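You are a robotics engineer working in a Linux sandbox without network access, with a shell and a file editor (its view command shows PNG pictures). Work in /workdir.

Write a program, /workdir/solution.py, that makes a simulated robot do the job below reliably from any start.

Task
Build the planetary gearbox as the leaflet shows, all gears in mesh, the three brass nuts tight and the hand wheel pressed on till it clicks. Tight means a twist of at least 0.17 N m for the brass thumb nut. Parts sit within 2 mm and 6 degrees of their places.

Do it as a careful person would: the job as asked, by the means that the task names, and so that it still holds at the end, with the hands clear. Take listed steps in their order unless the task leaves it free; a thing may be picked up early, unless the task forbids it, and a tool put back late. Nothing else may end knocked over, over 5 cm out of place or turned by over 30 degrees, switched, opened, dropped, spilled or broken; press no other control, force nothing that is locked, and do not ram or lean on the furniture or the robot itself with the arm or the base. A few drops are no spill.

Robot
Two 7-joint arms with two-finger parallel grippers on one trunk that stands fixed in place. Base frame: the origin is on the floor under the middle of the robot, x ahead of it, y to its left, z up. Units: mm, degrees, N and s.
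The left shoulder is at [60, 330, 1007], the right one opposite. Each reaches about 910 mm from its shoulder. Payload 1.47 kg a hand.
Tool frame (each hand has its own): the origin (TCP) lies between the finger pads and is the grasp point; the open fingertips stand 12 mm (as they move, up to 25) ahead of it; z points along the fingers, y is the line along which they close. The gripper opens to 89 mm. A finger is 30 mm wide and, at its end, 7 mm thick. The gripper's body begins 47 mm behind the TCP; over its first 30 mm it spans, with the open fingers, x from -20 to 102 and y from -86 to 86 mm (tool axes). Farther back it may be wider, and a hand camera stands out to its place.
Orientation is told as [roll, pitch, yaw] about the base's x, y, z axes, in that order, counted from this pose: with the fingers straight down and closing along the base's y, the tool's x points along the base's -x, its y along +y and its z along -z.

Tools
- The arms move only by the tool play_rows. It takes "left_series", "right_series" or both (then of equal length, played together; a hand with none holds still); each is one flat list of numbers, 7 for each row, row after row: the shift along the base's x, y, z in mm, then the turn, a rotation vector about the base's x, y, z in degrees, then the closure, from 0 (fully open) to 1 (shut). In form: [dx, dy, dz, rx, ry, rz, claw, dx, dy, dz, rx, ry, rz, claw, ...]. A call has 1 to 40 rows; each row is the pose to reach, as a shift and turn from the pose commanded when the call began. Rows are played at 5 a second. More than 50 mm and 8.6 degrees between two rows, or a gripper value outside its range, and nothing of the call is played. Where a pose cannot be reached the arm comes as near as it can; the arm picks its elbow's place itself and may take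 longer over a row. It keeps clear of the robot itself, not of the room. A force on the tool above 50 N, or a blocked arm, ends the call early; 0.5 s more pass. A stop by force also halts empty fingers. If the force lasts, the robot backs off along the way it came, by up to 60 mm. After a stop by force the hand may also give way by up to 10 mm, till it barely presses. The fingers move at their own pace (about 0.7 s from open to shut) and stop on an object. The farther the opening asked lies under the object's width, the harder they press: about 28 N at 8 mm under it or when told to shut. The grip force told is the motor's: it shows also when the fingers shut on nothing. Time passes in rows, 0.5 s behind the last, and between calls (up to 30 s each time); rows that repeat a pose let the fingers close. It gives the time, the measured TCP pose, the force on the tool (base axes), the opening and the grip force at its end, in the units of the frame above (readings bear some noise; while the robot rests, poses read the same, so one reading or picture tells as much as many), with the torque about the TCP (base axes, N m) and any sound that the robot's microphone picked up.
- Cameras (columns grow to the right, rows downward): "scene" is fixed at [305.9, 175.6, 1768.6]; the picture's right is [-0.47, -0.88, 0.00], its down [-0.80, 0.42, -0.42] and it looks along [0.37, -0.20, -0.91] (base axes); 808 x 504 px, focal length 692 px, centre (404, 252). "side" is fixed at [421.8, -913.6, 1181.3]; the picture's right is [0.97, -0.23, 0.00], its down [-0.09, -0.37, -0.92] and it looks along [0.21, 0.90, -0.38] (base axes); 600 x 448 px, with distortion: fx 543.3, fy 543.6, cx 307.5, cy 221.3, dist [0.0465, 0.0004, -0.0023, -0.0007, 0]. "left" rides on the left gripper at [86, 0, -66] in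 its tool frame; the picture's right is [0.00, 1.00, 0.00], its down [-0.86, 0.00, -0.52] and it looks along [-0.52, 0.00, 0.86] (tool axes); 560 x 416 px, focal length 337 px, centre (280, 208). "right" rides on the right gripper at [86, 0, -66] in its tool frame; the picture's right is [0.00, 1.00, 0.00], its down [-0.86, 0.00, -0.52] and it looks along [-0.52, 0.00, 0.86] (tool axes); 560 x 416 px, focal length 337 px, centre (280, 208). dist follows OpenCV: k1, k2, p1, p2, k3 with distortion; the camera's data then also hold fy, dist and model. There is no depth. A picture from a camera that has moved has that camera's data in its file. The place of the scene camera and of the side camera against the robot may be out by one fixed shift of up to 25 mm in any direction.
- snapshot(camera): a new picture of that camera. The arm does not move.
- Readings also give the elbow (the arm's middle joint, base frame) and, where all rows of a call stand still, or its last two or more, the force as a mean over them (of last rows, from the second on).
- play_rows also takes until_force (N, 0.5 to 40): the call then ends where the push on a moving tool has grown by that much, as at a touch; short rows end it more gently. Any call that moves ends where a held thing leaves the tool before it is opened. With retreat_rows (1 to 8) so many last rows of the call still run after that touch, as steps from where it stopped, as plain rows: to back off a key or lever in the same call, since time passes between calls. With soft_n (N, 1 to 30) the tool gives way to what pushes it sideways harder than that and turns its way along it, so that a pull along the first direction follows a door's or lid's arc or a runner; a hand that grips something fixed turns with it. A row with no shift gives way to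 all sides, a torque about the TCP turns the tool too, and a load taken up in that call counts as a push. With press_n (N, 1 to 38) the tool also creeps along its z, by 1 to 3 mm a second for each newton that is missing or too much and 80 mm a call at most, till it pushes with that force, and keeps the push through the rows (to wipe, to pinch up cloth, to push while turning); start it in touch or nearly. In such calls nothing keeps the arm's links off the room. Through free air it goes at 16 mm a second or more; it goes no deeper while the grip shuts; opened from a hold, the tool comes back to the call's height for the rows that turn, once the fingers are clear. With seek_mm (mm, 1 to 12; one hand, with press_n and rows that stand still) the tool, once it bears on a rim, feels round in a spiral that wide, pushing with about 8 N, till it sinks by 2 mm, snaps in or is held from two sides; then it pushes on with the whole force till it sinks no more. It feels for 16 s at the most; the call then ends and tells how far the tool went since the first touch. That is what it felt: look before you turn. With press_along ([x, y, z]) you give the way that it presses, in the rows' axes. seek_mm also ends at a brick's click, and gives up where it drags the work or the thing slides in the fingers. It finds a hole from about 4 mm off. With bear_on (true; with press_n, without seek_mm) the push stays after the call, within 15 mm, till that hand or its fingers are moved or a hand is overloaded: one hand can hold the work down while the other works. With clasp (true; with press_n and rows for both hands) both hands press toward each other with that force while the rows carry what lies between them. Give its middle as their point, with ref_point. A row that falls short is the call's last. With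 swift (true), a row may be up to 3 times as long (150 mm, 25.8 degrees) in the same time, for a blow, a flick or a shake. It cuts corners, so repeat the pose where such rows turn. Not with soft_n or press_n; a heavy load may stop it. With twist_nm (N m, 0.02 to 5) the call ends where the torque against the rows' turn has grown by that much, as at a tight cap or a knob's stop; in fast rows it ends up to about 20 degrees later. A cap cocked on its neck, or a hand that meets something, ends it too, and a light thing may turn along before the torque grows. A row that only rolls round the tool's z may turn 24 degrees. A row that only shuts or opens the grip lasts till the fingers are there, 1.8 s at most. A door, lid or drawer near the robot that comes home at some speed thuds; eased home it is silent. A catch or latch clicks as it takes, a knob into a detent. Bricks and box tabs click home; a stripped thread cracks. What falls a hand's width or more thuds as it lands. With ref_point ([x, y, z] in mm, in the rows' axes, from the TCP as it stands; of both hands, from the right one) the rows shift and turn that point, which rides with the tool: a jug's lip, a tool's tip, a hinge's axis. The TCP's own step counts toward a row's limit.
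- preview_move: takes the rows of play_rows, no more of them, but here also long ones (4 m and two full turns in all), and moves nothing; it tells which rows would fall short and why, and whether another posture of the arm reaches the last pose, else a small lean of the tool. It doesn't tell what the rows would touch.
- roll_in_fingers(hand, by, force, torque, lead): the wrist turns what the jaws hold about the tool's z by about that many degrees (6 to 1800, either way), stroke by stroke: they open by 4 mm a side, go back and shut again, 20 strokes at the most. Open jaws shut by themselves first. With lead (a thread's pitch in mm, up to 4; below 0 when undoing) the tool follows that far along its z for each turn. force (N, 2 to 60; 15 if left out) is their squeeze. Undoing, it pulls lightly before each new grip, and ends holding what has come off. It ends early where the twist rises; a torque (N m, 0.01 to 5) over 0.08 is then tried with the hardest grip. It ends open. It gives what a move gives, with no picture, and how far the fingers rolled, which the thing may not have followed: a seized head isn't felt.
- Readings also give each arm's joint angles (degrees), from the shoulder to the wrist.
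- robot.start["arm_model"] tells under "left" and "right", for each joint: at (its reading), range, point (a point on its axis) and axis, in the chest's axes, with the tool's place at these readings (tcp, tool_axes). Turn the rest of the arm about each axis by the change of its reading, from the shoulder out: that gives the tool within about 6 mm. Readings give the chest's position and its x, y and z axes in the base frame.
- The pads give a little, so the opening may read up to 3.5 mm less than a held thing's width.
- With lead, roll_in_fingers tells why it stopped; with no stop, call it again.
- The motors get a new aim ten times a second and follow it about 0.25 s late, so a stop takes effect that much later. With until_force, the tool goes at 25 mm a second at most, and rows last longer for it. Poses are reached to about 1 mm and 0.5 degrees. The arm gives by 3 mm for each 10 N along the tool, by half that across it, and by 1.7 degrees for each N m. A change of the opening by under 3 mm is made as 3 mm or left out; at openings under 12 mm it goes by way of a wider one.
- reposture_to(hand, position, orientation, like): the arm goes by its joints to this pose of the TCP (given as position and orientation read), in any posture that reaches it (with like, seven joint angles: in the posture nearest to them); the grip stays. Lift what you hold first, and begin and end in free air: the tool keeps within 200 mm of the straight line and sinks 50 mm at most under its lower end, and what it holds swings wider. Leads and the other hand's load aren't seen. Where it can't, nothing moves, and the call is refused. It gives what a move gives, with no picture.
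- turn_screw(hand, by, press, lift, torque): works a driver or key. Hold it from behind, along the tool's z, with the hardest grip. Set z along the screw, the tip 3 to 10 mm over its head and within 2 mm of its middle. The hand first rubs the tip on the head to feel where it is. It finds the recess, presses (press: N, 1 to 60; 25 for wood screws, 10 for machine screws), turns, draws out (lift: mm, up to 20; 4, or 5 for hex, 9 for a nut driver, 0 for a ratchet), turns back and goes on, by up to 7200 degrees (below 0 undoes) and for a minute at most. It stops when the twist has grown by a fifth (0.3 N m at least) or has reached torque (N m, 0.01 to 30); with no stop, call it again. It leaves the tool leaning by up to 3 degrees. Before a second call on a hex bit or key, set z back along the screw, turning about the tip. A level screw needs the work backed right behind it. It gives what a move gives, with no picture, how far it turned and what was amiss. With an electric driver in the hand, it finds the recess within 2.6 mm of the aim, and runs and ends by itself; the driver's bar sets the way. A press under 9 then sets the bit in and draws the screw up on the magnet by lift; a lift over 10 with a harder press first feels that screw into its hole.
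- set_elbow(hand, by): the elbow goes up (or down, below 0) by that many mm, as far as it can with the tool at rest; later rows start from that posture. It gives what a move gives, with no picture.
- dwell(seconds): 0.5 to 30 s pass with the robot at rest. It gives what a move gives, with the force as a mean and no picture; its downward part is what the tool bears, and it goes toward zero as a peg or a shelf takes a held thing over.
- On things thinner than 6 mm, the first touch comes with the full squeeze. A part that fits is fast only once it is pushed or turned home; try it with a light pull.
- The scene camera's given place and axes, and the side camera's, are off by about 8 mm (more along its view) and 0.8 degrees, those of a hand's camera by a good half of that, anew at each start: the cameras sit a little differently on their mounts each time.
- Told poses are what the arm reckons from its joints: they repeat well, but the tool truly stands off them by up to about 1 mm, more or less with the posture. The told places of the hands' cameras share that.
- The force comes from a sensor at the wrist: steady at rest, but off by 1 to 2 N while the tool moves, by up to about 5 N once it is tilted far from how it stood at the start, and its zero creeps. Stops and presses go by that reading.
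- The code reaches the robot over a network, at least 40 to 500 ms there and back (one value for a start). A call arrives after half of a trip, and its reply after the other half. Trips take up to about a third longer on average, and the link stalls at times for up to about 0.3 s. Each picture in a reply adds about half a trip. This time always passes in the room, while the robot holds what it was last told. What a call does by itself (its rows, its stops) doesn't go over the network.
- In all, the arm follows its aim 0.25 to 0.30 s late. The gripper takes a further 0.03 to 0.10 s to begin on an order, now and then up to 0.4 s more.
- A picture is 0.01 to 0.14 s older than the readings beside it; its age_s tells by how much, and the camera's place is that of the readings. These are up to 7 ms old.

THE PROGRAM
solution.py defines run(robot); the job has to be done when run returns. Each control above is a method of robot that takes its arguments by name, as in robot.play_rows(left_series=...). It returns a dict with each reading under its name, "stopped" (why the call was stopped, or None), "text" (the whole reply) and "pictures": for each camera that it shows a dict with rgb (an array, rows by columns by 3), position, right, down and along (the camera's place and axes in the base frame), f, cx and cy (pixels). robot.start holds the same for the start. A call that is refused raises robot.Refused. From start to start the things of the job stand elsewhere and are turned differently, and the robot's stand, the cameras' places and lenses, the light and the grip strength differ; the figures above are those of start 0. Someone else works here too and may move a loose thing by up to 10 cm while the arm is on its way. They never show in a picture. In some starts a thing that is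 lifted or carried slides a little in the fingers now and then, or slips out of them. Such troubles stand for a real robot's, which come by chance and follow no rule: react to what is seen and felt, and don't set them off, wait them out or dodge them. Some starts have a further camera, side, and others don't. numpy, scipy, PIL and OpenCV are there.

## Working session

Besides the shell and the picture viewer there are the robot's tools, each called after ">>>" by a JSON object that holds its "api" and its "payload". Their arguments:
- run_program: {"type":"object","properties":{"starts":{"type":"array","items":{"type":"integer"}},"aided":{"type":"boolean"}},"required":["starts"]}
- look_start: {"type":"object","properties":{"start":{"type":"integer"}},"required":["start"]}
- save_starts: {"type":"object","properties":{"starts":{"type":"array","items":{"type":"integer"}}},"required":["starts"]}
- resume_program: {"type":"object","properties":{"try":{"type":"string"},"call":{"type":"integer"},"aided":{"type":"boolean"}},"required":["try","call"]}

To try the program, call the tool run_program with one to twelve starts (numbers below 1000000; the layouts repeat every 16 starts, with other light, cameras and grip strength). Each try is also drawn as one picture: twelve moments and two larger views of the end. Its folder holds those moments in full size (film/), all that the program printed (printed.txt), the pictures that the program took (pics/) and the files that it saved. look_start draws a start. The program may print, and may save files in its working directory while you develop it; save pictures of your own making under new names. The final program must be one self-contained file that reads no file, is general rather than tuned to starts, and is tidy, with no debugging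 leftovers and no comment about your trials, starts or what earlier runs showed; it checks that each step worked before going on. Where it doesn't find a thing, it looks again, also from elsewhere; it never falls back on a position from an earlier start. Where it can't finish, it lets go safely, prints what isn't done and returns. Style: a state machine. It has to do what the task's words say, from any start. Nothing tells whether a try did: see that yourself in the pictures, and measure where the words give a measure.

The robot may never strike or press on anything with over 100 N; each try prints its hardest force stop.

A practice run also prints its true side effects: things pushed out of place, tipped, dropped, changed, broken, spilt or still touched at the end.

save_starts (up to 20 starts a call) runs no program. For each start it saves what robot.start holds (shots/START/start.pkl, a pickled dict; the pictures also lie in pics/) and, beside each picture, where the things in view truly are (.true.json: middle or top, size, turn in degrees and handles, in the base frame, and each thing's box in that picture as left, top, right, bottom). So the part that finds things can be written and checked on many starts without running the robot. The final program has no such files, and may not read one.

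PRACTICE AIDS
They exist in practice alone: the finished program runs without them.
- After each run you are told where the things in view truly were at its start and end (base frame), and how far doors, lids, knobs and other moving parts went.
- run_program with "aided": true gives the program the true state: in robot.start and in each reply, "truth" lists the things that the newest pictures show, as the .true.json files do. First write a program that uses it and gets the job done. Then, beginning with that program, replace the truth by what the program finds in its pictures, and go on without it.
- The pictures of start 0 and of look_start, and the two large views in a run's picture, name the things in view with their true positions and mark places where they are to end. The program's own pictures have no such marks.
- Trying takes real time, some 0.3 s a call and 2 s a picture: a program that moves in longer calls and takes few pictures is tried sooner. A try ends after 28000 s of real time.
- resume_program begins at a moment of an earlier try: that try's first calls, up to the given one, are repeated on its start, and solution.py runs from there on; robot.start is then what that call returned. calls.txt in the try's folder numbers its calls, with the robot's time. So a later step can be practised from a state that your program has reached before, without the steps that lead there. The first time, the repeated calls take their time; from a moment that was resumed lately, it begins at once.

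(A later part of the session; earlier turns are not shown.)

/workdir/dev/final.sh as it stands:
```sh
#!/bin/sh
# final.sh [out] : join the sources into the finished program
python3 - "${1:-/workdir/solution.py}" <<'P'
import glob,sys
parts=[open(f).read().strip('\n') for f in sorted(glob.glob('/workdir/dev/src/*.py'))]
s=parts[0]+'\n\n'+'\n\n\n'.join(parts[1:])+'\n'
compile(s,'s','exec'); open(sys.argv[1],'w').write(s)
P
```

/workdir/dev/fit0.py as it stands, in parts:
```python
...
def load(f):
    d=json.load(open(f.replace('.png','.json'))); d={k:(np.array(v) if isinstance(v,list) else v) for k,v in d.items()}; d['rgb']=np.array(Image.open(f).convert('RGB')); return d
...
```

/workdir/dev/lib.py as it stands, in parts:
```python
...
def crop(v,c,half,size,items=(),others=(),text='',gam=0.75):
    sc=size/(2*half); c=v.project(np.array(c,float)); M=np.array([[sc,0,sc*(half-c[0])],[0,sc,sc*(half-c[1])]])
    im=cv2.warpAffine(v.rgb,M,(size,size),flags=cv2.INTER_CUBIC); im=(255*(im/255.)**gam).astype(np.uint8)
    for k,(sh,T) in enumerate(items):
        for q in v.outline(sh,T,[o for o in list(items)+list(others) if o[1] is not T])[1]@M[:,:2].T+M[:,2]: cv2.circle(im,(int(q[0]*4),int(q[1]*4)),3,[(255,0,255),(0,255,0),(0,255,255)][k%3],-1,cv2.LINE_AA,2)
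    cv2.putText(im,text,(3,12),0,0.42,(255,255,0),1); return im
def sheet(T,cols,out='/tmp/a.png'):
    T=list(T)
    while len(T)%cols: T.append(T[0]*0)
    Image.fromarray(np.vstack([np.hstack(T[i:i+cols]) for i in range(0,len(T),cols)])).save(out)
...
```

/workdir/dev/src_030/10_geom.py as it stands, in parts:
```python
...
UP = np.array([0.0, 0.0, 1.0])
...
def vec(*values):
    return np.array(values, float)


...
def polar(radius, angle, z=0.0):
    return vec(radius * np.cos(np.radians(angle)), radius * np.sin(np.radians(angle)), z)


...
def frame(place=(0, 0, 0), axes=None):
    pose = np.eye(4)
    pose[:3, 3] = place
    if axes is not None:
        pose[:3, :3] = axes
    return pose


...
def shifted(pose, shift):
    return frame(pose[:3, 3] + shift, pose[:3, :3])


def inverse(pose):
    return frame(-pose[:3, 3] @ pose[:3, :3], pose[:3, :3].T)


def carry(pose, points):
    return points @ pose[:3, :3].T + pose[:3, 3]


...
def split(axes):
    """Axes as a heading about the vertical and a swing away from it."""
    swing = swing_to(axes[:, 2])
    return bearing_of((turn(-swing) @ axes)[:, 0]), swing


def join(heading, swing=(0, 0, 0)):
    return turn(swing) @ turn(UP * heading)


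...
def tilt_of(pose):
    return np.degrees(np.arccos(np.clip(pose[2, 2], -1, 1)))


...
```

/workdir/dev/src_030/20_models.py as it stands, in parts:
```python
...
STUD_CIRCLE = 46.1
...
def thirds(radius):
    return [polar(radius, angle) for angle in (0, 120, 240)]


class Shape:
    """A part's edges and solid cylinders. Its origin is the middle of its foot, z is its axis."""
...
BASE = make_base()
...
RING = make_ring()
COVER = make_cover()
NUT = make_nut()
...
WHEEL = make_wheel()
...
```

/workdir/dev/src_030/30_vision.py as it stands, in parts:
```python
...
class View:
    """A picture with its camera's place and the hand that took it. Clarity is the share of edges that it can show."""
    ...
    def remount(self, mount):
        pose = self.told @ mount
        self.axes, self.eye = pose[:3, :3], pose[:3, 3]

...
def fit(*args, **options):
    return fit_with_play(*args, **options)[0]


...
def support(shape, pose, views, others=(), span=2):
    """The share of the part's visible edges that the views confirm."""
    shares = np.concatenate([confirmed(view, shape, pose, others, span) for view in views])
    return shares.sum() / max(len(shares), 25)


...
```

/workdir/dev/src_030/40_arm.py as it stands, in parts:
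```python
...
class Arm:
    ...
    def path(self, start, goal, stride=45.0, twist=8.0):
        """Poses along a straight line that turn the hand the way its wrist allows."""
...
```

>>> {"api": "run_program", "payload": {"starts": [96,97,98,99,100,101,102,103,104,105,106]}}

```text
start 96: the program ran to its end; ended at 2012 s after 656 calls; force stops 1, the hardest at 50 N; side effects: none; picture: runs/030_start96/film.png
truly, at the start (base frame, mm): gearbox base middle [715.0, -70.0, 796.0], turned -90.0 degrees; large bearing middle [638.0, -250.0, 758.0], turned -5.0 degrees; output carrier middle [812.0, -235.0, 771.0], turned -98.0 degrees; middle carrier middle [775.0, -430.0, 754.0], turned -84.0 degrees; planet gear middle [553.0, 82.0, 759.0], turned -173.0 degrees; planet gear middle [663.0, 179.0, 759.0], turned 100.0 degrees; planet gear middle [530.0, 135.0, 745.0], turned 161.0 degrees; planet gear middle [623.0, 272.0, 745.0], turned -153.0 degrees; planet gear middle [581.0, 228.0, 759.0], turned 10.0 degrees; planet gear middle [604.0, 80.0, 759.0], turned -5.0 degrees; ring gear middle [762.0, 293.0, 756.0], turned -24.0 degrees; ring gear middle [750.0, 130.0, 763.0], turned -1.0 degrees; input sun gear middle [602.0, -23.0, 778.0], turned 128.0 degrees; gearbox cover middle [785.0, -328.0, 761.0], turned -90.0 degrees; small bearing middle [748.0, -192.0, 757.0], turned -41.0 degrees; shaft spacer middle [658.0, -204.0, 759.0], turned -68.0 degrees
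truly, at the end (base frame, mm): gearbox base middle [624.0, -66.0, 796.0], turned -90.0 degrees; large bearing middle [624.0, -66.0, 787.0], turned -15.0 degrees; output carrier middle [625.0, -66.0, 790.0], turned 0.0 degrees; middle carrier middle [625.0, -66.0, 811.0], turned 0.0 degrees; planet gear middle [646.0, -66.0, 802.0], turned 135.0 degrees; planet gear middle [614.0, -47.0, 820.0], turned 78.0 degrees; planet gear middle [614.0, -47.0, 802.0], turned 107.0 degrees; planet gear middle [646.0, -66.0, 820.0], turned -75.0 degrees; planet gear middle [614.0, -84.0, 820.0], turned -72.0 degrees; planet gear middle [614.0, -85.0, 802.0], turned -17.0 degrees; ring gear middle [631.0, -66.0, 818.0], turned -90.0 degrees; ring gear middle [621.0, -60.0, 799.0], turned 30.0 degrees; input sun gear middle [624.0, -66.0, 839.0], turned 87.0 degrees; gearbox cover middle [631.0, -66.0, 834.0], turned -90.0 degrees; small bearing middle [624.0, -66.0, 839.0], turned -30.0 degrees; shaft spacer middle [624.0, -66.0, 848.0], turned -64.0 degrees
move_part: the right arm did not get through
The gearbox is built.

start 97: the program ran to its end; ended at 2114 s after 678 calls; force stops 0; side effects: none; picture: runs/030_start97/film.png
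truly, at the start (base frame, mm): gearbox base middle [715.0, -120.0, 796.0], turned -90.0 degrees; large bearing middle [816.0, -182.0, 758.0], turned 16.0 degrees; output carrier middle [788.0, -255.0, 773.0], turned -65.0 degrees; middle carrier middle [660.0, -301.0, 768.0], turned 139.0 degrees; planet gear middle [527.0, 116.0, 745.0], turned 17.0 degrees; planet gear middle [769.0, 230.0, 745.0], turned -59.0 degrees; planet gear middle [701.0, 163.0, 759.0], turned -61.0 degrees; planet gear middle [617.0, 229.0, 745.0], turned -75.0 degrees; planet gear middle [626.0, 167.0, 759.0], turned -30.0 degrees; planet gear middle [604.0, 30.0, 759.0], turned -5.0 degrees; ring gear middle [783.0, 142.0, 763.0], turned -90.0 degrees; ring gear middle [796.0, 31.0, 763.0], turned 87.0 degrees; input sun gear middle [529.0, -252.0, 764.0], turned 67.0 degrees; gearbox cover middle [801.0, -468.0, 757.0], turned 30.0 degrees; small bearing middle [560.0, -76.0, 757.0], turned 135.0 degrees; shaft spacer middle [527.0, 39.0, 745.0], turned 153.0 degrees
truly, at the end (base frame, mm): gearbox base middle [617.0, 35.0, 796.0], turned -90.0 degrees; large bearing middle [616.0, 35.0, 787.0], turned 46.0 degrees; output carrier middle [616.0, 35.0, 790.0], turned -1.0 degrees; middle carrier middle [616.0, 35.0, 811.0], turned 120.0 degrees; planet gear middle [606.0, 17.0, 802.0], turned -134.0 degrees; planet gear middle [605.0, 16.0, 820.0], turned 47.0 degrees; planet gear middle [638.0, 35.0, 802.0], turned -43.0 degrees; planet gear middle [606.0, 54.0, 820.0], turned -45.0 degrees; planet gear middle [606.0, 54.0, 802.0], turned -76.0 degrees; planet gear middle [638.0, 35.0, 820.0], turned 17.0 degrees; ring gear middle [623.0, 35.0, 799.0], turned -90.0 degrees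; ring gear middle [613.0, 29.0, 818.0], turned 150.0 degrees; input sun gear middle [616.0, 35.0, 839.0], turned 88.0 degrees; gearbox cover middle [613.0, 41.0, 834.0], turned 30.0 degrees; small bearing middle [616.0, 35.0, 839.0], turned 149.0 degrees; shaft spacer middle [616.0, 35.0, 848.0], turned -93.0 degrees
The gearbox is built.

start 98: the program ran to its end; ended at 2279 s after 756 calls; force stops 1, the hardest at 50 N; side effects: none; picture: runs/030_start98/film.png
truly, at the start (base frame, mm): gearbox base middle [715.0, 30.0, 796.0], turned -90.0 degrees; large bearing middle [542.0, 176.0, 753.0], turned -52.0 degrees; output carrier middle [811.0, -193.0, 771.0], turned 100.0 degrees; middle carrier middle [625.0, -209.0, 768.0], turned -10.0 degrees; planet gear middle [610.0, 46.0, 759.0], turned 48.0 degrees; planet gear middle [785.0, 377.0, 745.0], turned 174.0 degrees; planet gear middle [655.0, 214.0, 759.0], turned -116.0 degrees; planet gear middle [583.0, 397.0, 745.0], turned -142.0 degrees; planet gear middle [528.0, 242.0, 745.0], turned 172.0 degrees; planet gear middle [604.0, 180.0, 759.0], turned -5.0 degrees; ring gear middle [783.0, 292.0, 763.0], turned -90.0 degrees; ring gear middle [783.0, 167.0, 763.0], turned -90.0 degrees; input sun gear middle [747.0, -172.0, 778.0], turned 95.0 degrees; gearbox cover middle [756.0, -313.0, 757.0], turned -177.0 degrees; small bearing middle [524.0, -78.0, 743.0], turned 177.0 degrees; shaft spacer middle [680.0, -93.0, 759.0], turned 109.0 degrees
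truly, at the end (base frame, mm): gearbox base middle [629.0, 24.0, 796.0], turned -88.0 degrees; large bearing middle [629.0, 25.0, 787.0], turned 10.0 degrees; output carrier middle [629.0, 24.0, 790.0], turned 121.0 degrees; middle carrier middle [629.0, 24.0, 811.0], turned 1.0 degrees; planet gear middle [619.0, 5.0, 802.0], turned 15.0 degrees; planet gear middle [618.0, 5.0, 820.0], turned 17.0 degrees; planet gear middle [650.0, 25.0, 802.0], turned -102.0 degrees; planet gear middle [650.0, 24.0, 820.0], turned -163.0 degrees; planet gear middle [617.0, 42.0, 820.0], turned 135.0 degrees; planet gear middle [618.0, 42.0, 802.0], turned -45.0 degrees; ring gear middle [635.0, 24.0, 818.0], turned -89.0 degrees; ring gear middle [635.0, 25.0, 799.0], turned -89.0 degrees; input sun gear middle [628.0, 24.0, 839.0], turned 121.0 degrees; gearbox cover middle [625.0, 18.0, 834.0], turned 152.0 degrees; small bearing middle [628.0, 24.0, 839.0], turned -178.0 degrees; shaft spacer middle [628.0, 24.0, 848.0], turned -156.0 degrees
fetch: the planet is not in the hand
The gearbox is built.

start 99: the program ran to its end; ended at 2074 s after 683 calls; force stops 0; side effects: none; picture: runs/030_start99/film.png
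truly, at the start (base frame, mm): gearbox base middle [715.0, -120.0, 796.0], turned -90.0 degrees; large bearing middle [680.0, -256.0, 758.0], turned -137.0 degrees; output carrier middle [806.0, -285.0, 771.0], turned -134.0 degrees; middle carrier middle [722.0, -487.0, 754.0], turned 69.0 degrees; planet gear middle [755.0, 227.0, 745.0], turned 114.0 degrees; planet gear middle [702.0, 102.0, 759.0], turned -59.0 degrees; planet gear middle [811.0, -187.0, 759.0], turned 142.0 degrees; planet gear middle [615.0, 230.0, 745.0], turned 68.0 degrees; planet gear middle [549.0, 243.0, 745.0], turned -55.0 degrees; planet gear middle [604.0, 30.0, 759.0], turned -5.0 degrees; ring gear middle [783.0, 142.0, 763.0], turned -90.0 degrees; ring gear middle [783.0, 17.0, 763.0], turned -90.0 degrees; input sun gear middle [617.0, -273.0, 778.0], turned -147.0 degrees; gearbox cover middle [785.0, -378.0, 761.0], turned -90.0 degrees; small bearing middle [532.0, -267.0, 743.0], turned 144.0 degrees; shaft spacer middle [531.0, -308.0, 745.0], turned 31.0 degrees
truly, at the end (base frame, mm): gearbox base middle [623.0, -68.0, 796.0], turned -89.0 degrees; large bearing middle [623.0, -68.0, 787.0], turned -140.0 degrees; output carrier middle [624.0, -68.0, 790.0], turned 0.0 degrees; middle carrier middle [624.0, -69.0, 811.0], turned 120.0 degrees; planet gear middle [645.0, -68.0, 820.0], turned -163.0 degrees; planet gear middle [613.0, -50.0, 802.0], turned -105.0 degrees; planet gear middle [645.0, -68.0, 802.0], turned 137.0 degrees; planet gear middle [613.0, -50.0, 820.0], turned 76.0 degrees; planet gear middle [613.0, -87.0, 820.0], turned -132.0 degrees; planet gear middle [613.0, -87.0, 802.0], turned -15.0 degrees; ring gear middle [630.0, -68.0, 818.0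], turned -89.0 degrees; ring gear middle [630.0, -68.0, 799.0], turned -89.0 degrees; input sun gear middle [623.0, -69.0, 839.0], turned -122.0 degrees; gearbox cover middle [630.0, -69.0, 834.0], turned -89.0 degrees; small bearing middle [623.0, -69.0, 839.0], turned 175.0 degrees; shaft spacer middle [623.0, -69.0, 848.0], turned 76.0 degrees
The gearbox is built.

start 100: the program ran to its end; ended at 2186 s after 668 calls; force stops 0; side effects: none; picture: runs/030_start100/film.png
truly, at the start (base frame, mm): gearbox base middle [715.0, -170.0, 796.0], turned -90.0 degrees; large bearing middle [600.0, -85.0, 758.0], turned -90.0 degrees; output carrier middle [557.0, -480.0, 771.0], turned 158.0 degrees; middle carrier middle [686.0, -278.0, 768.0], turned -85.0 degrees; planet gear middle [668.0, 110.0, 759.0], turned -90.0 degrees; planet gear middle [574.0, 33.0, 759.0], turned 36.0 degrees; planet gear middle [578.0, -128.0, 759.0], turned -178.0 degrees; planet gear middle [569.0, 94.0, 759.0], turned -23.0 degrees; planet gear middle [587.0, 177.0, 745.0], turned -166.0 degrees; planet gear middle [604.0, -20.0, 759.0], turned -5.0 degrees; ring gear middle [767.0, 128.0, 763.0], turned 144.0 degrees; ring gear middle [795.0, -27.0, 763.0], turned -2.0 degrees; input sun gear middle [624.0, -298.0, 778.0], turned -46.0 degrees; gearbox cover middle [794.0, -471.0, 761.0], turned 1.0 degrees; small bearing middle [636.0, -377.0, 757.0], turned -149.0 degrees; shaft spacer middle [843.0, -225.0, 759.0], turned -176.0 degrees
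truly, at the end (base frame, mm): gearbox base middle [618.0, -118.0, 796.0], turned -90.0 degrees; large bearing middle [617.0, -118.0, 787.0], turned -121.0 degrees; output carrier middle [618.0, -118.0, 790.0], turned -120.0 degrees; middle carrier middle [618.0, -117.0, 811.0], turned -120.0 degrees; planet gear middle [607.0, -99.0, 820.0], turned -134.0 degrees; planet gear middle [607.0, -99.0, 802.0], turned -43.0 degrees; planet gear middle [639.0, -117.0, 802.0], turned 134.0 degrees; planet gear middle [607.0, -136.0, 820.0], turned -44.0 degrees; planet gear middle [640.0, -117.0, 820.0], turned 134.0 degrees; planet gear middle [607.0, -136.0, 802.0], turned -13.0 degrees; ring gear middle [615.0, -124.0, 818.0], turned 150.0 degrees; ring gear middle [615.0, -112.0, 799.0], turned 30.0 degrees; input sun gear middle [618.0, -118.0, 839.0], turned -29.0 degrees; gearbox cover middle [614.0, -112.0, 834.0], turned 30.0 degrees; small bearing middle [618.0, -118.0, 839.0], turned -141.0 degrees; shaft spacer middle [617.0, -118.0, 848.0], turned -179.0 degrees
tighten_nut: the nut has not come tight
The gearbox is built.

start 101: the program ran to its end; ended at 2308 s after 733 calls; force stops 2, the hardest at 50 N; side effects: none; picture: runs/030_start101/film.png
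truly, at the start (base frame, mm): gearbox base middle [715.0, -20.0, 796.0], turned -90.0 degrees; large bearing middle [545.0, 138.0, 754.0], turned -144.0 degrees; output carrier middle [804.0, -182.0, 771.0], turned 121.0 degrees; middle carrier middle [695.0, -155.0, 768.0], turned -100.0 degrees; planet gear middle [776.0, 342.0, 745.0], turned -130.0 degrees; planet gear middle [700.0, 150.0, 759.0], turned -81.0 degrees; planet gear middle [599.0, -109.0, 759.0], turned -144.0 degrees; planet gear middle [553.0, 328.0, 745.0], turned -159.0 degrees; planet gear middle [633.0, 220.0, 759.0], turned 168.0 degrees; planet gear middle [604.0, 130.0, 759.0], turned -5.0 degrees; ring gear middle [783.0, 242.0, 763.0], turned -90.0 degrees; ring gear middle [783.0, 117.0, 763.0], turned -90.0 degrees; input sun gear middle [648.0, -394.0, 764.0], turned 106.0 degrees; gearbox cover middle [766.0, -341.0, 762.0], turned 67.0 degrees; small bearing middle [581.0, -294.0, 757.0], turned 123.0 degrees; shaft spacer middle [644.0, 170.0, 759.0], turned -62.0 degrees
truly, at the end (base frame, mm): gearbox base middle [629.0, 22.0, 796.0], turned -89.0 degrees; large bearing middle [629.0, 22.0, 787.0], turned -142.0 degrees; output carrier middle [629.0, 22.0, 790.0], turned -121.0 degrees; middle carrier middle [629.0, 23.0, 811.0], turned -124.0 degrees; planet gear middle [618.0, 5.0, 820.0], turned -66.0 degrees; planet gear middle [651.0, 22.0, 802.0], turned -75.0 degrees; planet gear middle [618.0, 4.0, 802.0], turned -103.0 degrees; planet gear middle [651.0, 21.0, 820.0], turned -96.0 degrees; planet gear middle [620.0, 42.0, 820.0], turned 145.0 degrees; planet gear middle [619.0, 41.0, 802.0], turned -10.0 degrees; ring gear middle [636.0, 22.0, 818.0], turned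 -89.0 degrees; ring gear middle [636.0, 22.0, 799.0], turned -89.0 degrees; input sun gear middle [629.0, 22.0, 839.0], turned 134.0 degrees; gearbox cover middle [625.0, 16.0, 834.0], turned 150.0 degrees; small bearing middle [629.0, 22.0, 839.0], turned 150.0 degrees; shaft spacer middle [629.0, 22.0, 848.0], turned -71.0 degrees
The gearbox is built.

start 102: the program ran to its end; ended at 2505 s after 824 calls; force stops 0; side effects: none; picture: runs/030_start102/film.png
truly, at the start (base frame, mm): gearbox base middle [715.0, -170.0, 796.0], turned -90.0 degrees; large bearing middle [574.0, -328.0, 758.0], turned 147.0 degrees; output carrier middle [818.0, -287.0, 771.0], turned -16.0 degrees; middle carrier middle [664.0, -308.0, 768.0], turned 85.0 degrees; planet gear middle [615.0, -111.0, 759.0], turned -34.0 degrees; planet gear middle [669.0, -13.0, 759.0], turned 158.0 degrees; planet gear middle [804.0, 176.0, 745.0], turned -110.0 degrees; planet gear middle [615.0, 196.0, 745.0], turned 29.0 degrees; planet gear middle [617.0, 161.0, 752.0], turned 173.0 degrees; planet gear middle [604.0, -20.0, 759.0], turned -5.0 degrees; ring gear middle [783.0, 92.0, 763.0], turned -90.0 degrees; ring gear middle [783.0, -33.0, 763.0], turned -90.0 degrees; input sun gear middle [528.0, -243.0, 764.0], turned 94.0 degrees; gearbox cover middle [785.0, -428.0, 761.0], turned -90.0 degrees; small bearing middle [542.0, -410.0, 751.0], turned 85.0 degrees; shaft spacer middle [629.0, -370.0, 759.0], turned -68.0 degrees
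truly, at the end (base frame, mm): gearbox base middle [635.0, -129.0, 796.0], turned -89.0 degrees; large bearing middle [635.0, -129.0, 787.0], turned 153.0 degrees; output carrier middle [636.0, -129.0, 790.0], turned 1.0 degrees; middle carrier middle [636.0, -128.0, 811.0], turned 121.0 degrees; planet gear middle [624.0, -110.0, 802.0], turned -134.0 degrees; planet gear middle [657.0, -128.0, 802.0], turned 135.0 degrees; planet gear middle [657.0, -128.0, 820.0], turned -76.0 degrees; planet gear middle [624.0, -110.0, 820.0], turned -15.0 degrees; planet gear middle [625.0, -147.0, 820.0], turned 168.0 degrees; planet gear middle [625.0, -147.0, 802.0], turned -14.0 degrees; ring gear middle [642.0, -129.0, 818.0], turned -89.0 degrees; ring gear middle [642.0, -129.0, 799.0], turned -89.0 degrees; input sun gear middle [635.0, -129.0, 839.0], turned 122.0 degrees; gearbox cover middle [642.0, -129.0, 834.0], turned -89.0 degrees; small bearing middle [635.0, -129.0, 839.0], turned -149.0 degrees; shaft spacer middle [635.0, -129.0, 848.0], turned -67.0 degrees
check: the input sun stands proud
check: the input sun stands proud
The gearbox is built.

start 103: the program ran to its end; ended at 2216 s after 754 calls; force stops 0; side effects: none; picture: runs/030_start103/film.png
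truly, at the start (base frame, mm): gearbox base middle [715.0, -70.0, 796.0], turned -90.0 degrees; large bearing middle [556.0, 96.0, 758.0], turned -87.0 degrees; output carrier middle [601.0, -117.0, 771.0], turned -6.0 degrees; middle carrier middle [695.0, -205.0, 768.0], turned -100.0 degrees; planet gear middle [663.0, 186.0, 759.0], turned -159.0 degrees; planet gear middle [608.0, 20.0, 759.0], turned 165.0 degrees; planet gear middle [816.0, -72.0, 759.0], turned -68.0 degrees; planet gear middle [637.0, 267.0, 745.0], turned -36.0 degrees; planet gear middle [584.0, 219.0, 759.0], turned 132.0 degrees; planet gear middle [604.0, 80.0, 759.0], turned -5.0 degrees; ring gear middle [777.0, 271.0, 759.0], turned -151.0 degrees; ring gear middle [783.0, 67.0, 763.0], turned -90.0 degrees; input sun gear middle [614.0, -422.0, 764.0], turned -66.0 degrees; gearbox cover middle [806.0, -395.0, 760.0], turned 77.0 degrees; small bearing middle [543.0, -50.0, 751.0], turned 81.0 degrees; shaft spacer middle [760.0, -270.0, 759.0], turned 76.0 degrees
truly, at the end (base frame, mm): gearbox base middle [620.0, -74.0, 796.0], turned -86.0 degrees; large bearing middle [620.0, -73.0, 787.0], turned -131.0 degrees; output carrier middle [621.0, -73.0, 790.0], turned 5.0 degrees; middle carrier middle [621.0, -74.0, 811.0], turned -115.0 degrees; planet gear middle [608.0, -56.0, 820.0], turned -161.0 degrees; planet gear middle [612.0, -93.0, 802.0], turned 169.0 degrees; planet gear middle [608.0, -56.0, 802.0], turned -73.0 degrees; planet gear middle [642.0, -72.0, 820.0], turned 168.0 degrees; planet gear middle [611.0, -93.0, 820.0], turned 50.0 degrees; planet gear middle [642.0, -72.0, 802.0], turned -37.0 degrees; ring gear middle [618.0, -80.0, 818.0], turned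 154.0 degrees; ring gear middle [627.0, -73.0, 799.0], turned -85.0 degrees; input sun gear middle [620.0, -74.0, 839.0], turned -25.0 degrees; gearbox cover middle [618.0, -80.0, 834.0], turned 155.0 degrees; small bearing middle [620.0, -74.0, 839.0], turned 35.0 degrees; shaft spacer middle [620.0, -74.0, 848.0], turned 110.0 degrees
fit_part: the planet does not go in
The gearbox is built.

start 104: the program ran to its end; ended at 2465 s after 793 calls; force stops 0; side effects: none; picture: runs/030_start104/film.png
truly, at the start (base frame, mm): gearbox base middle [715.0, -70.0, 796.0], turned -90.0 degrees; large bearing middle [527.0, 157.0, 744.0], turned 13.0 degrees; output carrier middle [678.0, -198.0, 771.0], turned 93.0 degrees; middle carrier middle [752.0, -286.0, 768.0], turned -91.0 degrees; planet gear middle [819.0, -49.0, 759.0], turned -85.0 degrees; planet gear middle [764.0, 167.0, 759.0], turned -81.0 degrees; planet gear middle [616.0, -27.0, 759.0], turned -175.0 degrees; planet gear middle [574.0, 298.0, 745.0], turned 126.0 degrees; planet gear middle [541.0, 224.0, 752.0], turned -51.0 degrees; planet gear middle [604.0, 80.0, 759.0], turned -5.0 degrees; ring gear middle [750.0, 291.0, 757.0], turned -9.0 degrees; ring gear middle [783.0, 67.0, 763.0], turned -90.0 degrees; input sun gear middle [619.0, -105.0, 778.0], turned -15.0 degrees; gearbox cover middle [760.0, -407.0, 758.0], turned -25.0 degrees; small bearing middle [541.0, -103.0, 750.0], turned 48.0 degrees; shaft spacer middle [588.0, 135.0, 759.0], turned 64.0 degrees
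truly, at the end (base frame, mm): gearbox base middle [624.0, -17.0, 796.0], turned -91.0 degrees; large bearing middle [624.0, -17.0, 787.0], turned -31.0 degrees; output carrier middle [624.0, -16.0, 790.0], turned 119.0 degrees; middle carrier middle [624.0, -16.0, 811.0], turned -121.0 degrees; planet gear middle [614.0, 2.0, 802.0], turned 44.0 degrees; planet gear middle [613.0, 2.0, 820.0], turned -136.0 degrees; planet gear middle [645.0, -17.0, 802.0], turned 72.0 degrees; planet gear middle [613.0, -35.0, 820.0], turned 13.0 degrees; planet gear middle [645.0, -17.0, 820.0], turned -47.0 degrees; planet gear middle [613.0, -35.0, 802.0], turned -14.0 degrees; ring gear middle [621.0, -11.0, 818.0], turned 29.0 degrees; ring gear middle [631.0, -17.0, 799.0], turned -91.0 degrees; input sun gear middle [624.0, -17.0, 839.0], turned -30.0 degrees; gearbox cover middle [631.0, -18.0, 834.0], turned -91.0 degrees; small bearing middle [623.0, -17.0, 839.0], turned 59.0 degrees; shaft spacer middle [623.0, -17.0, 848.0], turned 46.0 degrees
The gearbox is built.

start 105: the program ran to its end; ended at 2377 s after 706 calls; force stops 0; side effects: none; picture: runs/030_start105/film.png
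truly, at the start (base frame, mm): gearbox base middle [698.0, 45.0, 796.0], turned -90.0 degrees; large bearing middle [569.0, 9.0, 758.0], turned -164.0 degrees; output carrier middle [772.0, -90.0, 773.0], turned -65.0 degrees; middle carrier middle [554.0, -260.0, 768.0], turned 177.0 degrees; planet gear middle [715.0, 328.0, 759.0], turned -80.0 degrees; planet gear middle [537.0, 189.0, 759.0], turned 57.0 degrees; planet gear middle [677.0, 218.0, 759.0], turned 131.0 degrees; planet gear middle [560.0, 322.0, 759.0], turned -114.0 degrees; planet gear middle [621.0, 293.0, 759.0], turned 73.0 degrees; planet gear middle [587.0, 194.0, 759.0], turned -5.0 degrees; ring gear middle [809.0, 378.0, 760.0], turned 144.0 degrees; ring gear middle [765.0, 182.0, 763.0], turned -90.0 degrees; input sun gear middle [717.0, -188.0, 778.0], turned -108.0 degrees; gearbox cover middle [766.0, -277.0, 761.0], turned -5.0 degrees; small bearing middle [530.0, -38.0, 751.0], turned 90.0 degrees; shaft spacer middle [802.0, 41.0, 759.0], turned -56.0 degrees
truly, at the end (base frame, mm): gearbox base middle [601.0, 56.0, 796.0], turned -89.0 degrees; large bearing middle [601.0, 56.0, 787.0], turned -135.0 degrees; output carrier middle [601.0, 56.0, 790.0], turned 1.0 degrees; middle carrier middle [601.0, 56.0, 811.0], turned -119.0 degrees; planet gear middle [590.0, 38.0, 820.0], turned -12.0 degrees; planet gear middle [623.0, 57.0, 802.0], turned 74.0 degrees; planet gear middle [591.0, 38.0, 802.0], turned -164.0 degrees; planet gear middle [623.0, 56.0, 820.0], turned -104.0 degrees; planet gear middle [590.0, 75.0, 820.0], turned 43.0 degrees; planet gear middle [590.0, 75.0, 802.0], turned -14.0 degrees; ring gear middle [597.0, 51.0, 818.0], turned 151.0 degrees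; ring gear middle [607.0, 56.0, 799.0], turned -89.0 degrees; input sun gear middle [600.0, 56.0, 839.0], turned -90.0 degrees; gearbox cover middle [607.0, 57.0, 834.0], turned -89.0 degrees; small bearing middle [600.0, 56.0, 839.0], turned -149.0 degrees; shaft spacer middle [600.0, 56.0, 848.0], turned -70.0 degrees
The gearbox is built.

start 106: the program ran to its end; ended at 2305 s after 804 calls; force stops 0; side effects: none; picture: runs/030_start106/film.png
truly, at the start (base frame, mm): gearbox base middle [715.0, 30.0, 796.0], turned -90.0 degrees; large bearing middle [529.0, 120.0, 744.0], turned -115.0 degrees; output carrier middle [812.0, -80.0, 771.0], turned -93.0 degrees; middle carrier middle [718.0, -121.0, 768.0], turned 73.0 degrees; planet gear middle [551.0, 229.0, 759.0], turned -150.0 degrees; planet gear middle [668.0, 248.0, 759.0], turned -73.0 degrees; planet gear middle [668.0, 186.0, 759.0], turned -56.0 degrees; planet gear middle [593.0, 383.0, 745.0], turned 166.0 degrees; planet gear middle [619.0, 329.0, 759.0], turned -58.0 degrees; planet gear middle [604.0, 180.0, 759.0], turned -5.0 degrees; ring gear middle [749.0, 345.0, 763.0], turned -38.0 degrees; ring gear middle [783.0, 167.0, 763.0], turned -90.0 degrees; input sun gear middle [625.0, 91.0, 778.0], turned -128.0 degrees; gearbox cover middle [771.0, -229.0, 761.0], turned -99.0 degrees; small bearing middle [539.0, -21.0, 743.0], turned 96.0 degrees; shaft spacer middle [646.0, -242.0, 759.0], turned -93.0 degrees
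truly, at the end (base frame, mm): gearbox base middle [615.0, 16.0, 796.0], turned -91.0 degrees; large bearing middle [614.0, 16.0, 787.0], turned -120.0 degrees; output carrier middle [614.0, 17.0, 790.0], turned -1.0 degrees; middle carrier middle [615.0, 16.0, 811.0], turned 118.0 degrees; planet gear middle [603.0, -2.0, 802.0], turned 105.0 degrees; planet gear middle [605.0, 35.0, 820.0], turned -134.0 degrees; planet gear middle [636.0, 16.0, 802.0], turned -76.0 degrees; planet gear middle [603.0, -2.0, 820.0], turned 47.0 degrees; planet gear middle [636.0, 15.0, 820.0], turned -74.0 degrees; planet gear middle [604.0, 35.0, 802.0], turned -17.0 degrees; ring gear middle [621.0, 16.0, 818.0], turned -91.0 degrees; ring gear middle [621.0, 16.0, 799.0], turned -91.0 degrees; input sun gear middle [614.0, 16.0, 839.0], turned -125.0 degrees; gearbox cover middle [621.0, 16.0, 834.0], turned -91.0 degrees; small bearing middle [614.0, 17.0, 839.0], turned 137.0 degrees; shaft spacer middle [614.0, 16.0, 848.0], turned -49.0 degrees
fit_part: the right arm did not get through
The gearbox is built.
```

```bash
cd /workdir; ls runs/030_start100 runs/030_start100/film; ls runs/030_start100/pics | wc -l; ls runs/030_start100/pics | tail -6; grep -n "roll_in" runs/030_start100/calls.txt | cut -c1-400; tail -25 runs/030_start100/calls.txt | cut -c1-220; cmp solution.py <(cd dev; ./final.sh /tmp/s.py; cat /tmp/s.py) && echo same
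```

```text
runs/030_start100:
calls.txt
film
film.png
pics
printed.txt
solution.py

runs/030_start100/film:
00_0s.png
01_51s.png
02_109s.png
03_188s.png
04_296s.png
05_468s.png
06_741s.png
07_977s.png
08_1212s.png
09_1445s.png
10_1816s.png
11_2186s.png
438
715_right.json
715_right.png
718_right.json
718_right.png
720_right.json
720_right.png
497:497 1445.0 s roll_in_fingers
498:498 1501.7 s roll_in_fingers
514:514 1562.6 s roll_in_fingers
554:554 1724.9 s roll_in_fingers
555:555 1781.5 s roll_in_fingers
586:586 1927.8 s roll_in_fingers
587:587 1983.7 s roll_in_fingers
644 2127.3 s play_rows
645 2129.8 s play_rows
646 2131.1 s play_rows
647 2134.8 s play_rows
648 2138.9 s play_rows
649 2140.4 s play_rows
650 2142.3 s play_rows
651 2144.7 s play_rows
652 2145.1 s snapshot
653 2147.7 s play_rows
654 2148.0 s snapshot
655 2151.9 s play_rows
656 2152.3 s snapshot
657 2156.4 s play_rows
658 2160.1 s play_rows
659 2164.3 s play_rows
660 2166.8 s play_rows
661 2169.3 s play_rows
662 2171.9 s play_rows
663 2174.2 s play_rows
664 2176.3 s play_rows
665 2177.4 s play_rows
666 2178.6 s play_rows
667 2180.3 s play_rows
668 2185.5 s play_rows
same
```

View /workdir/runs/030_start100/film.png

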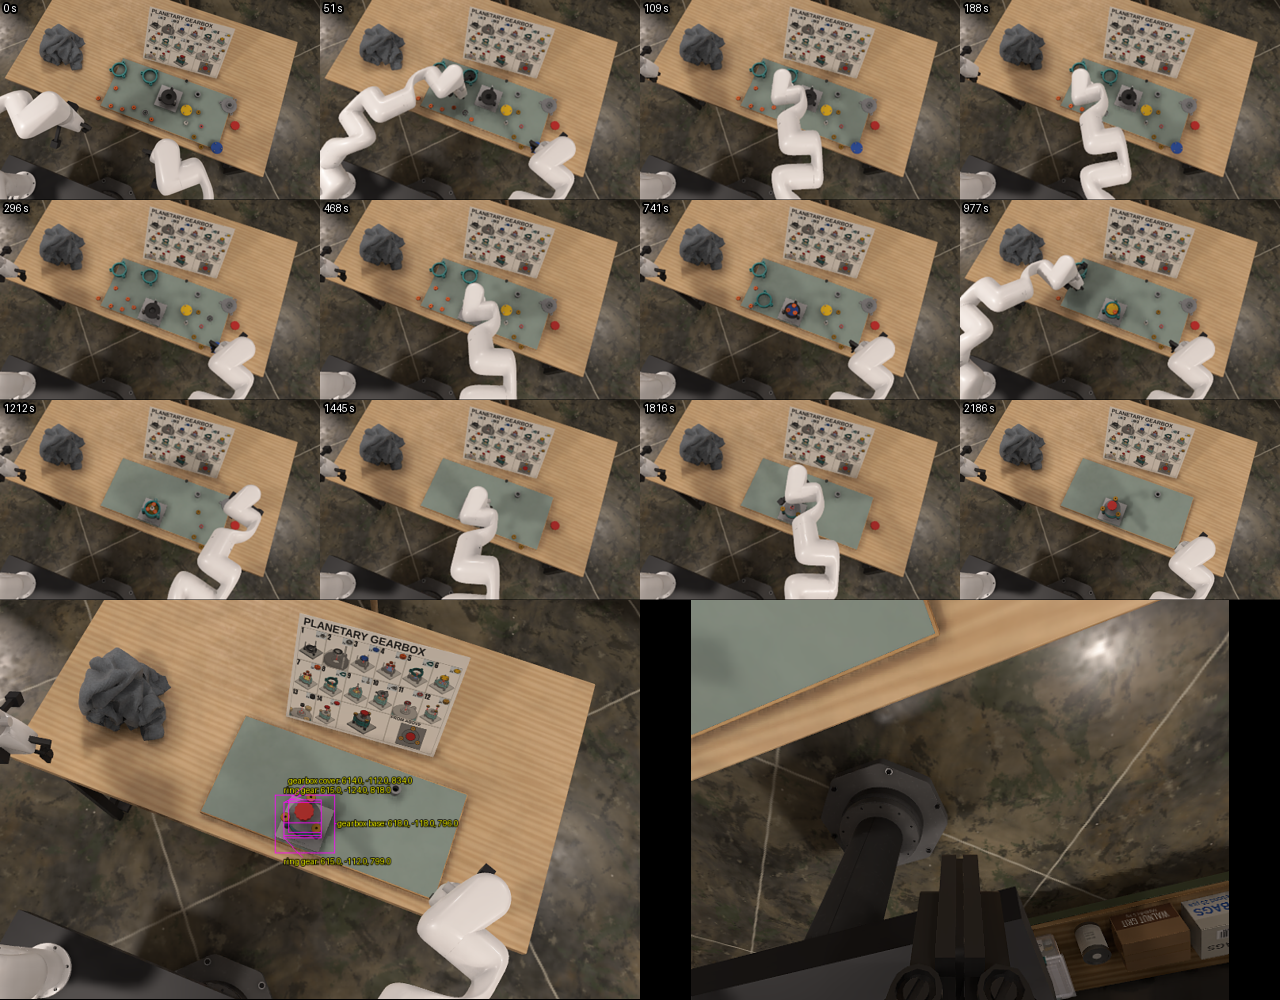

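```bash
cd /workdir; cat runs/030_start100/pics/715_right.json; echo; sed -n '/^class View/,/def colours/p' dev/src/30_vision.py | head -50; for s in $(seq 96 106); do echo -n "$s: "; grep roll_in runs/030_start$s/calls.txt | awk '{printf "%s@%s ",$1,$2}'; echo; done
```

```text
{"position": [702.0, -86.7, 1024.6], "right": [0.3538, -0.9353, -0.0004], "down": [-0.8035, -0.3041, 0.5119], "along": [-0.4788, -0.1807, -0.8591], "f": 337.2, "cx": 280.0, "cy": 208.0, "age_s": 0.034}
class View:
    """A picture with its camera's place and the hand that took it. Clarity is the share of edges that it can show."""

    def __init__(self, picture, mount=None, tool=None, gap=0.0, clarity=1.0):
        self.rgb = picture["rgb"]
        self.focal = picture["f"]
        self.centre = vec(picture["cx"] - 0.5, picture["cy"] - 0.5)
        self.size = vec(self.rgb.shape[1], self.rgb.shape[0])
        u, _, vt = np.linalg.svd(np.array([picture["right"], picture["down"], picture["along"]]).T)
        self.told = frame(picture["position"], u @ vt)
        self.tool = tool
        self.gap = gap
        self.clarity = clarity
        self.tone = cv2.GaussianBlur(np.sqrt(self.rgb.astype(np.float32) + 4) * 16, (0, 0), 0.6)
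        self.board = self.known = self.on_side = self.wooden = self.woodiness = None
        self.foreground = self.tints = self.likeness = None
        self.remount(np.eye(4) if mount is None else mount)

    def colours(self):
96: 488@1298.5 489@1367.8 490@1390.2 529@1554.6 530@1611.0 594@1819.5 595@1873.5 
97: 512@1394.2 513@1457.4 546@1597.1 547@1651.8 582@1801.1 583@1856.6 
98: 599@1544.8 600@1610.9 601@1639.3 636@1783.3 637@1837.7 692@2054.4 693@2110.0 
99: 533@1416.0 534@1482.6 535@1494.5 585@1672.3 586@1728.4 620@1879.8 621@1935.6 
100: 497@1445.0 498@1501.7 514@1562.6 554@1724.9 555@1781.5 586@1927.8 587@1983.7 
101: 566@1557.8 567@1615.7 605@1798.3 606@1854.8 670@2097.0 671@2152.0 
102: 686@1857.9 687@1920.5 722@2080.4 723@2137.4 758@2296.8 759@2352.9 
103: 624@1665.2 625@1721.9 660@1855.5 661@1909.3 692@2033.1 693@2087.6 
104: 638@1758.7 639@1824.2 640@1854.3 673@1998.7 674@2054.7 719@2221.6 720@2276.2 
105: 556@1681.2 557@1738.8 591@1894.3 592@1949.2 629@2114.2 630@2169.2 
106: 573@1448.1 574@1513.7 635@1723.0 636@1777.5 734@2084.8 735@2142.0 
```

```bash
cd /workdir/dev; cat > t_end.py <<'E'
from lib import *
# measure nut heights in the last pictures of a run of the final build; args: run:x,y,turn
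G=Shape('g',200); G.join(BASE,np.eye(4))
for sh,z in ((RING,36.4),(RING,54.4),(COVER,72.4)): G.join(sh,frame(UP*z))
T=[]
for arg in sys.argv[1:]:
    run,p=arg.split(':'); x,y,a=map(float,p.split(',')); B=frame(vec(x,y,753.7),join(a+90))
    V=[]
    for f in sorted(glob.glob(f'/workdir/runs/{run}/pics/*.png'),key=lambda f:int(os.path.basename(f).split('_')[0]))[-3:]:
        d=json.load(open(f[:-3]+'json')); d['rgb']=np.array(Image.open(f).convert('RGB')); v=View(d)
        nuts=[B@frame(s+UP*78.3) for s in thirds(STUD_CIRCLE)]; O=[(NUT,n) for n in nuts]+[(WHEEL,B@frame(UP*100))]
        P=max((fit(G,shifted(B,polar(r,w)),[v],vec(6,6,6,1,1,1),(8,6,4,3,2,2),O) for r,w in [(0,0)]+[(4,w) for w in range(0,360,60)]),key=lambda P:support(G,P,[v],O))
        v.remount(inverse(v.told)@B@inverse(P)@v.told); V.append(v)
    out=[]; items=[]
    for n in nuts:
        O=[(G,B),(WHEEL,B@frame(UP*100))]
        P=max((fit(NUT,shifted(n,UP*dz),V,vec(.5,.5,3,2,2,10),(4,3,2,2),O) for dz in (0,2.5,5)),key=lambda P:support(NUT,P,V,O))
        out.append(f"z{P[2,3]-B[2,3]:.1f} t{tilt_of(P):.1f} s{support(NUT,P,V,O):.2f}"); items.append((NUT,P))
    print(run,[round(float(support(G,B,[v],items+O[1:])),2) for v in V],out,flush=True)
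    T.append(crop(V[0],carry(B,UP*80),135,330,text=run))
sheet(T,4)
E
python3 t_end.py 030_start96:624,-66,-90 030_start97:617,35,-90 030_start98:629,24,-88 030_start99:623,-68,-89 030_start100:618,-118,-90 030_start101:629,22,-89 030_start102:635,-129,-89 030_start103:620,-74,-86 030_start104:624,-17,-91 030_start105:601,56,-89 030_start106:615,16,-91
```

```text
030_start96 [0.74, 0.85, 0.63] ['z80.6 t1.8 s0.69', 'z79.8 t1.0 s0.78', 'z80.0 t1.1 s0.72']
030_start97 [0.65, 0.85, 0.67] ['z79.8 t1.4 s0.72', 'z79.3 t0.3 s0.67', 'z79.6 t1.1 s0.71']
030_start98 [0.74, 0.85, 0.63] ['z80.3 t0.8 s0.69', 'z79.7 t0.5 s0.71', 'z79.9 t0.7 s0.65']
030_start99 [0.68, 0.87, 0.63] ['z80.7 t1.0 s0.75', 'z79.6 t0.7 s0.74', 'z79.7 t0.7 s0.69']
030_start100 [0.61, 0.84, 0.61] ['z81.0 t0.4 s0.66', 'z80.1 t0.2 s0.72', 'z79.6 t0.2 s0.63']
030_start101 [0.61, 0.87, 0.66] ['z81.4 t0.6 s0.62', 'z80.6 t0.4 s0.55', 'z80.5 t1.1 s0.71']
030_start102 [0.59, 0.82, 0.63] ['z79.9 t0.5 s0.70', 'z80.0 t0.7 s0.72', 'z79.3 t1.0 s0.67']
030_start103 [0.7, 0.9, 0.69] ['z82.0 t0.9 s0.62', 'z79.3 t2.3 s0.68', 'z80.2 t1.5 s0.64']
030_start104 [0.58, 0.87, 0.58] ['z79.4 t0.9 s0.65', 'z79.9 t0.2 s0.73', 'z79.7 t0.4 s0.68']
030_start105 [0.73, 0.86, 0.7] ['z81.1 t0.7 s0.64', 'z79.1 t0.2 s0.70', 'z79.4 t0.7 s0.67']
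030_start106 [0.7, 0.86, 0.29] ['z80.7 t1.1 s0.61', 'z79.6 t0.4 s0.56', 'z79.8 t1.0 s0.52']
```

View /tmp/a.png

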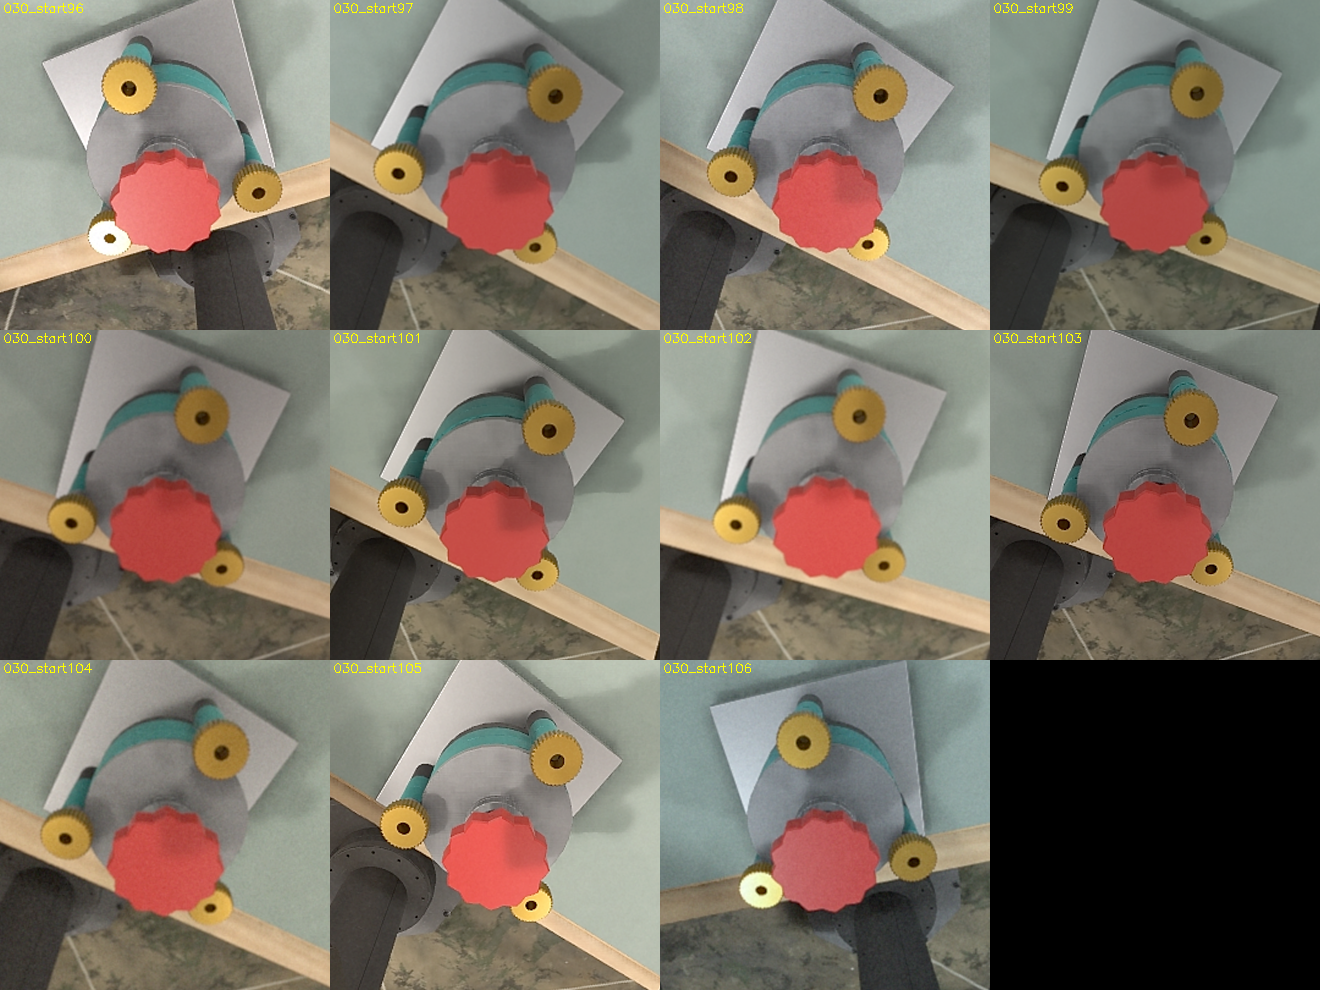

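```bash
cd /workdir; for s in $(seq 96 106); do python3 - $s <<'E'
import sys
L=[l.split() for l in open(f'/workdir/runs/030_start{sys.argv[1]}/calls.txt') if l[0].isdigit()]
print(sys.argv[1],[f"{l[0]}:{float(l[1])-float(L[k-1][1]):.0f}s" for k,l in enumerate(L) if l[3]=='roll_in_fingers'],'| next',[f"{float(L[k+1][1])-float(l[1]):.0f}" for k,l in enumerate(L) if l[3]=='roll_in_fingers'])
E
done; head -3 runs/030_start103/calls.txt; grep -h -B3 "TIGHT" runs/028_start88/log.txt | cut -c1-220 | head -14; sed -n '/^def calibrate/,/^$/p' dev/src/30_vision.py; sed -n '/def remount/,/^$/p' dev/src/30_vision.py
```

```text
96 ['488:63s', '489:69s', '490:22s', '529:63s', '530:56s', '594:62s', '595:54s'] | next ['69', '22', '1', '56', '1', '54', '1']
97 ['512:61s', '513:63s', '546:62s', '547:55s', '582:63s', '583:56s'] | next ['63', '1', '55', '1', '56', '1']
98 ['599:61s', '600:66s', '601:28s', '636:60s', '637:54s', '692:62s', '693:56s'] | next ['66', '28', '1', '54', '1', '56', '1']
99 ['533:63s', '534:67s', '535:12s', '585:63s', '586:56s', '620:62s', '621:56s'] | next ['67', '12', '1', '56', '1', '56', '1']
100 ['497:61s', '498:57s', '514:12s', '554:64s', '555:57s', '586:64s', '587:56s'] | next ['57', '1', '1', '57', '1', '56', '1']
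101 ['566:61s', '567:58s', '605:61s', '606:56s', '670:61s', '671:55s'] | next ['58', '1', '56', '1', '55', '1']
102 ['686:61s', '687:63s', '722:63s', '723:57s', '758:62s', '759:56s'] | next ['63', '1', '57', '1', '56', '1']
103 ['624:62s', '625:57s', '660:61s', '661:54s', '692:60s', '693:54s'] | next ['57', '1', '54', '1', '54', '1']
104 ['638:61s', '639:66s', '640:30s', '673:63s', '674:56s', '719:62s', '720:55s'] | next ['66', '30', '1', '56', '1', '55', '1']
105 ['556:63s', '557:58s', '591:63s', '592:55s', '629:62s', '630:55s'] | next ['58', '1', '55', '1', '55', '1']
106 ['573:63s', '574:66s', '635:60s', '636:54s', '734:62s', '735:57s'] | next ['66', '1', '54', '1', '57', '1']
1 3.9 s reposture_to
2 7.4 s reposture_to
3 7.5 s snapshot
  settled [-0.48 -0.59 -0.24]
  * t1449.0 p[599.   -58.2  865.37] F[ 0.3 -0.2 -0.2] M[0.08, 0.06, -0.01] g35.6/0.0  {'fingers rolled': 1080.0, 'strokes': 7}
  * t1504.2 p[599.6  -58.4  862.27] F[0.1 0.1 0.2] M[0.02, 0.03, -0.01] g36.3/0.0 the twist at the wrist rose to the torque asked for {'fingers rolled': 649.0, 'strokes': 6}
  TIGHT (1729.0, True)
--
  settled [-0.19 -0.25 -0.1 ]
  * t1651.1 p[599.7   21.6  866.56] F[ 0.9  0.6 -0.3] M[-0.11, 0.16, -0.01] g35.6/0.1  {'fingers rolled': 1080.0, 'strokes': 7}
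  * t1705.1 p[599.6   21.8  865.36] F[1.2 0.3 0. ] M[-0.06, 0.2, -0.01] g35.6/0.1 the twist at the wrist rose to the torque asked for {'fingers rolled': 591.0, 'strokes': 6}
  TIGHT (1671.0, True)
--
  settled [-0.74  0.24 -0.01]
  * t1875.8 p[668.4  -18.7  865.87] F[ 0.   0.1 -0.1] M[0.0, 0.02, -0.02] g35.6/0.1  {'fingers rolled': 1070.0, 'strokes': 7}
  * t1930.3 p[669.5  -19.1  863.17] F[ 0.1  0.  -0.2] M[0.01, 0.04, -0.04] g35.6/0.1 the twist at the wrist rose to the torque asked for {'fingers rolled': 617.0, 'strokes': 6}
  TIGHT (1687.0, True)
def calibrate(views, sightings, pose, level_known):
    """Fit the base's pose and the hand camera's true mount together, from the base as seen in each view."""
    slack = vec(30, 30, 0.001 if level_known else 30, 0.001, 0.001, 30, 6, 6, 6, 1, 1, 1)
    shown = [view.project(carry(sighting, BASE.points)) for view, sighting in zip(views, sightings)]
    mount, drift = np.eye(4), np.zeros(12)
    for span in (60, 30, 15, 6, 4, 3, 2, 2, 2):
        found = []
        for view, pixels in zip(views, shown):
            view.remount(mount)
            points, rates, offsets, weights = (sighting_equations(view, pose, pixels) if span > 10
                                               else edge_equations(view, BASE, pose, (), span))
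            rates = np.c_[rates, np.radians(np.cross(points - pose[:3, 3], rates)),
                          -rates @ view.axes, -np.radians(np.cross(points - view.eye, rates) @ view.axes)]
            found.append((rates, offsets, weights))
        step = robust_step(*(np.concatenate(column) for column in zip(*found)), span, slack, drift)
        pose, drift = nudged(pose, pose[:3, 3], np.eye(3), step[:6]), drift + step
        mount = mount @ frame(step[6:9], turn(step[9:]))
    for view in views:
        view.remount(mount)
    return pose, mount
    def remount(self, mount):
        pose = self.told @ mount
        self.axes, self.eye = pose[:3, :3], pose[:3, 3]
```

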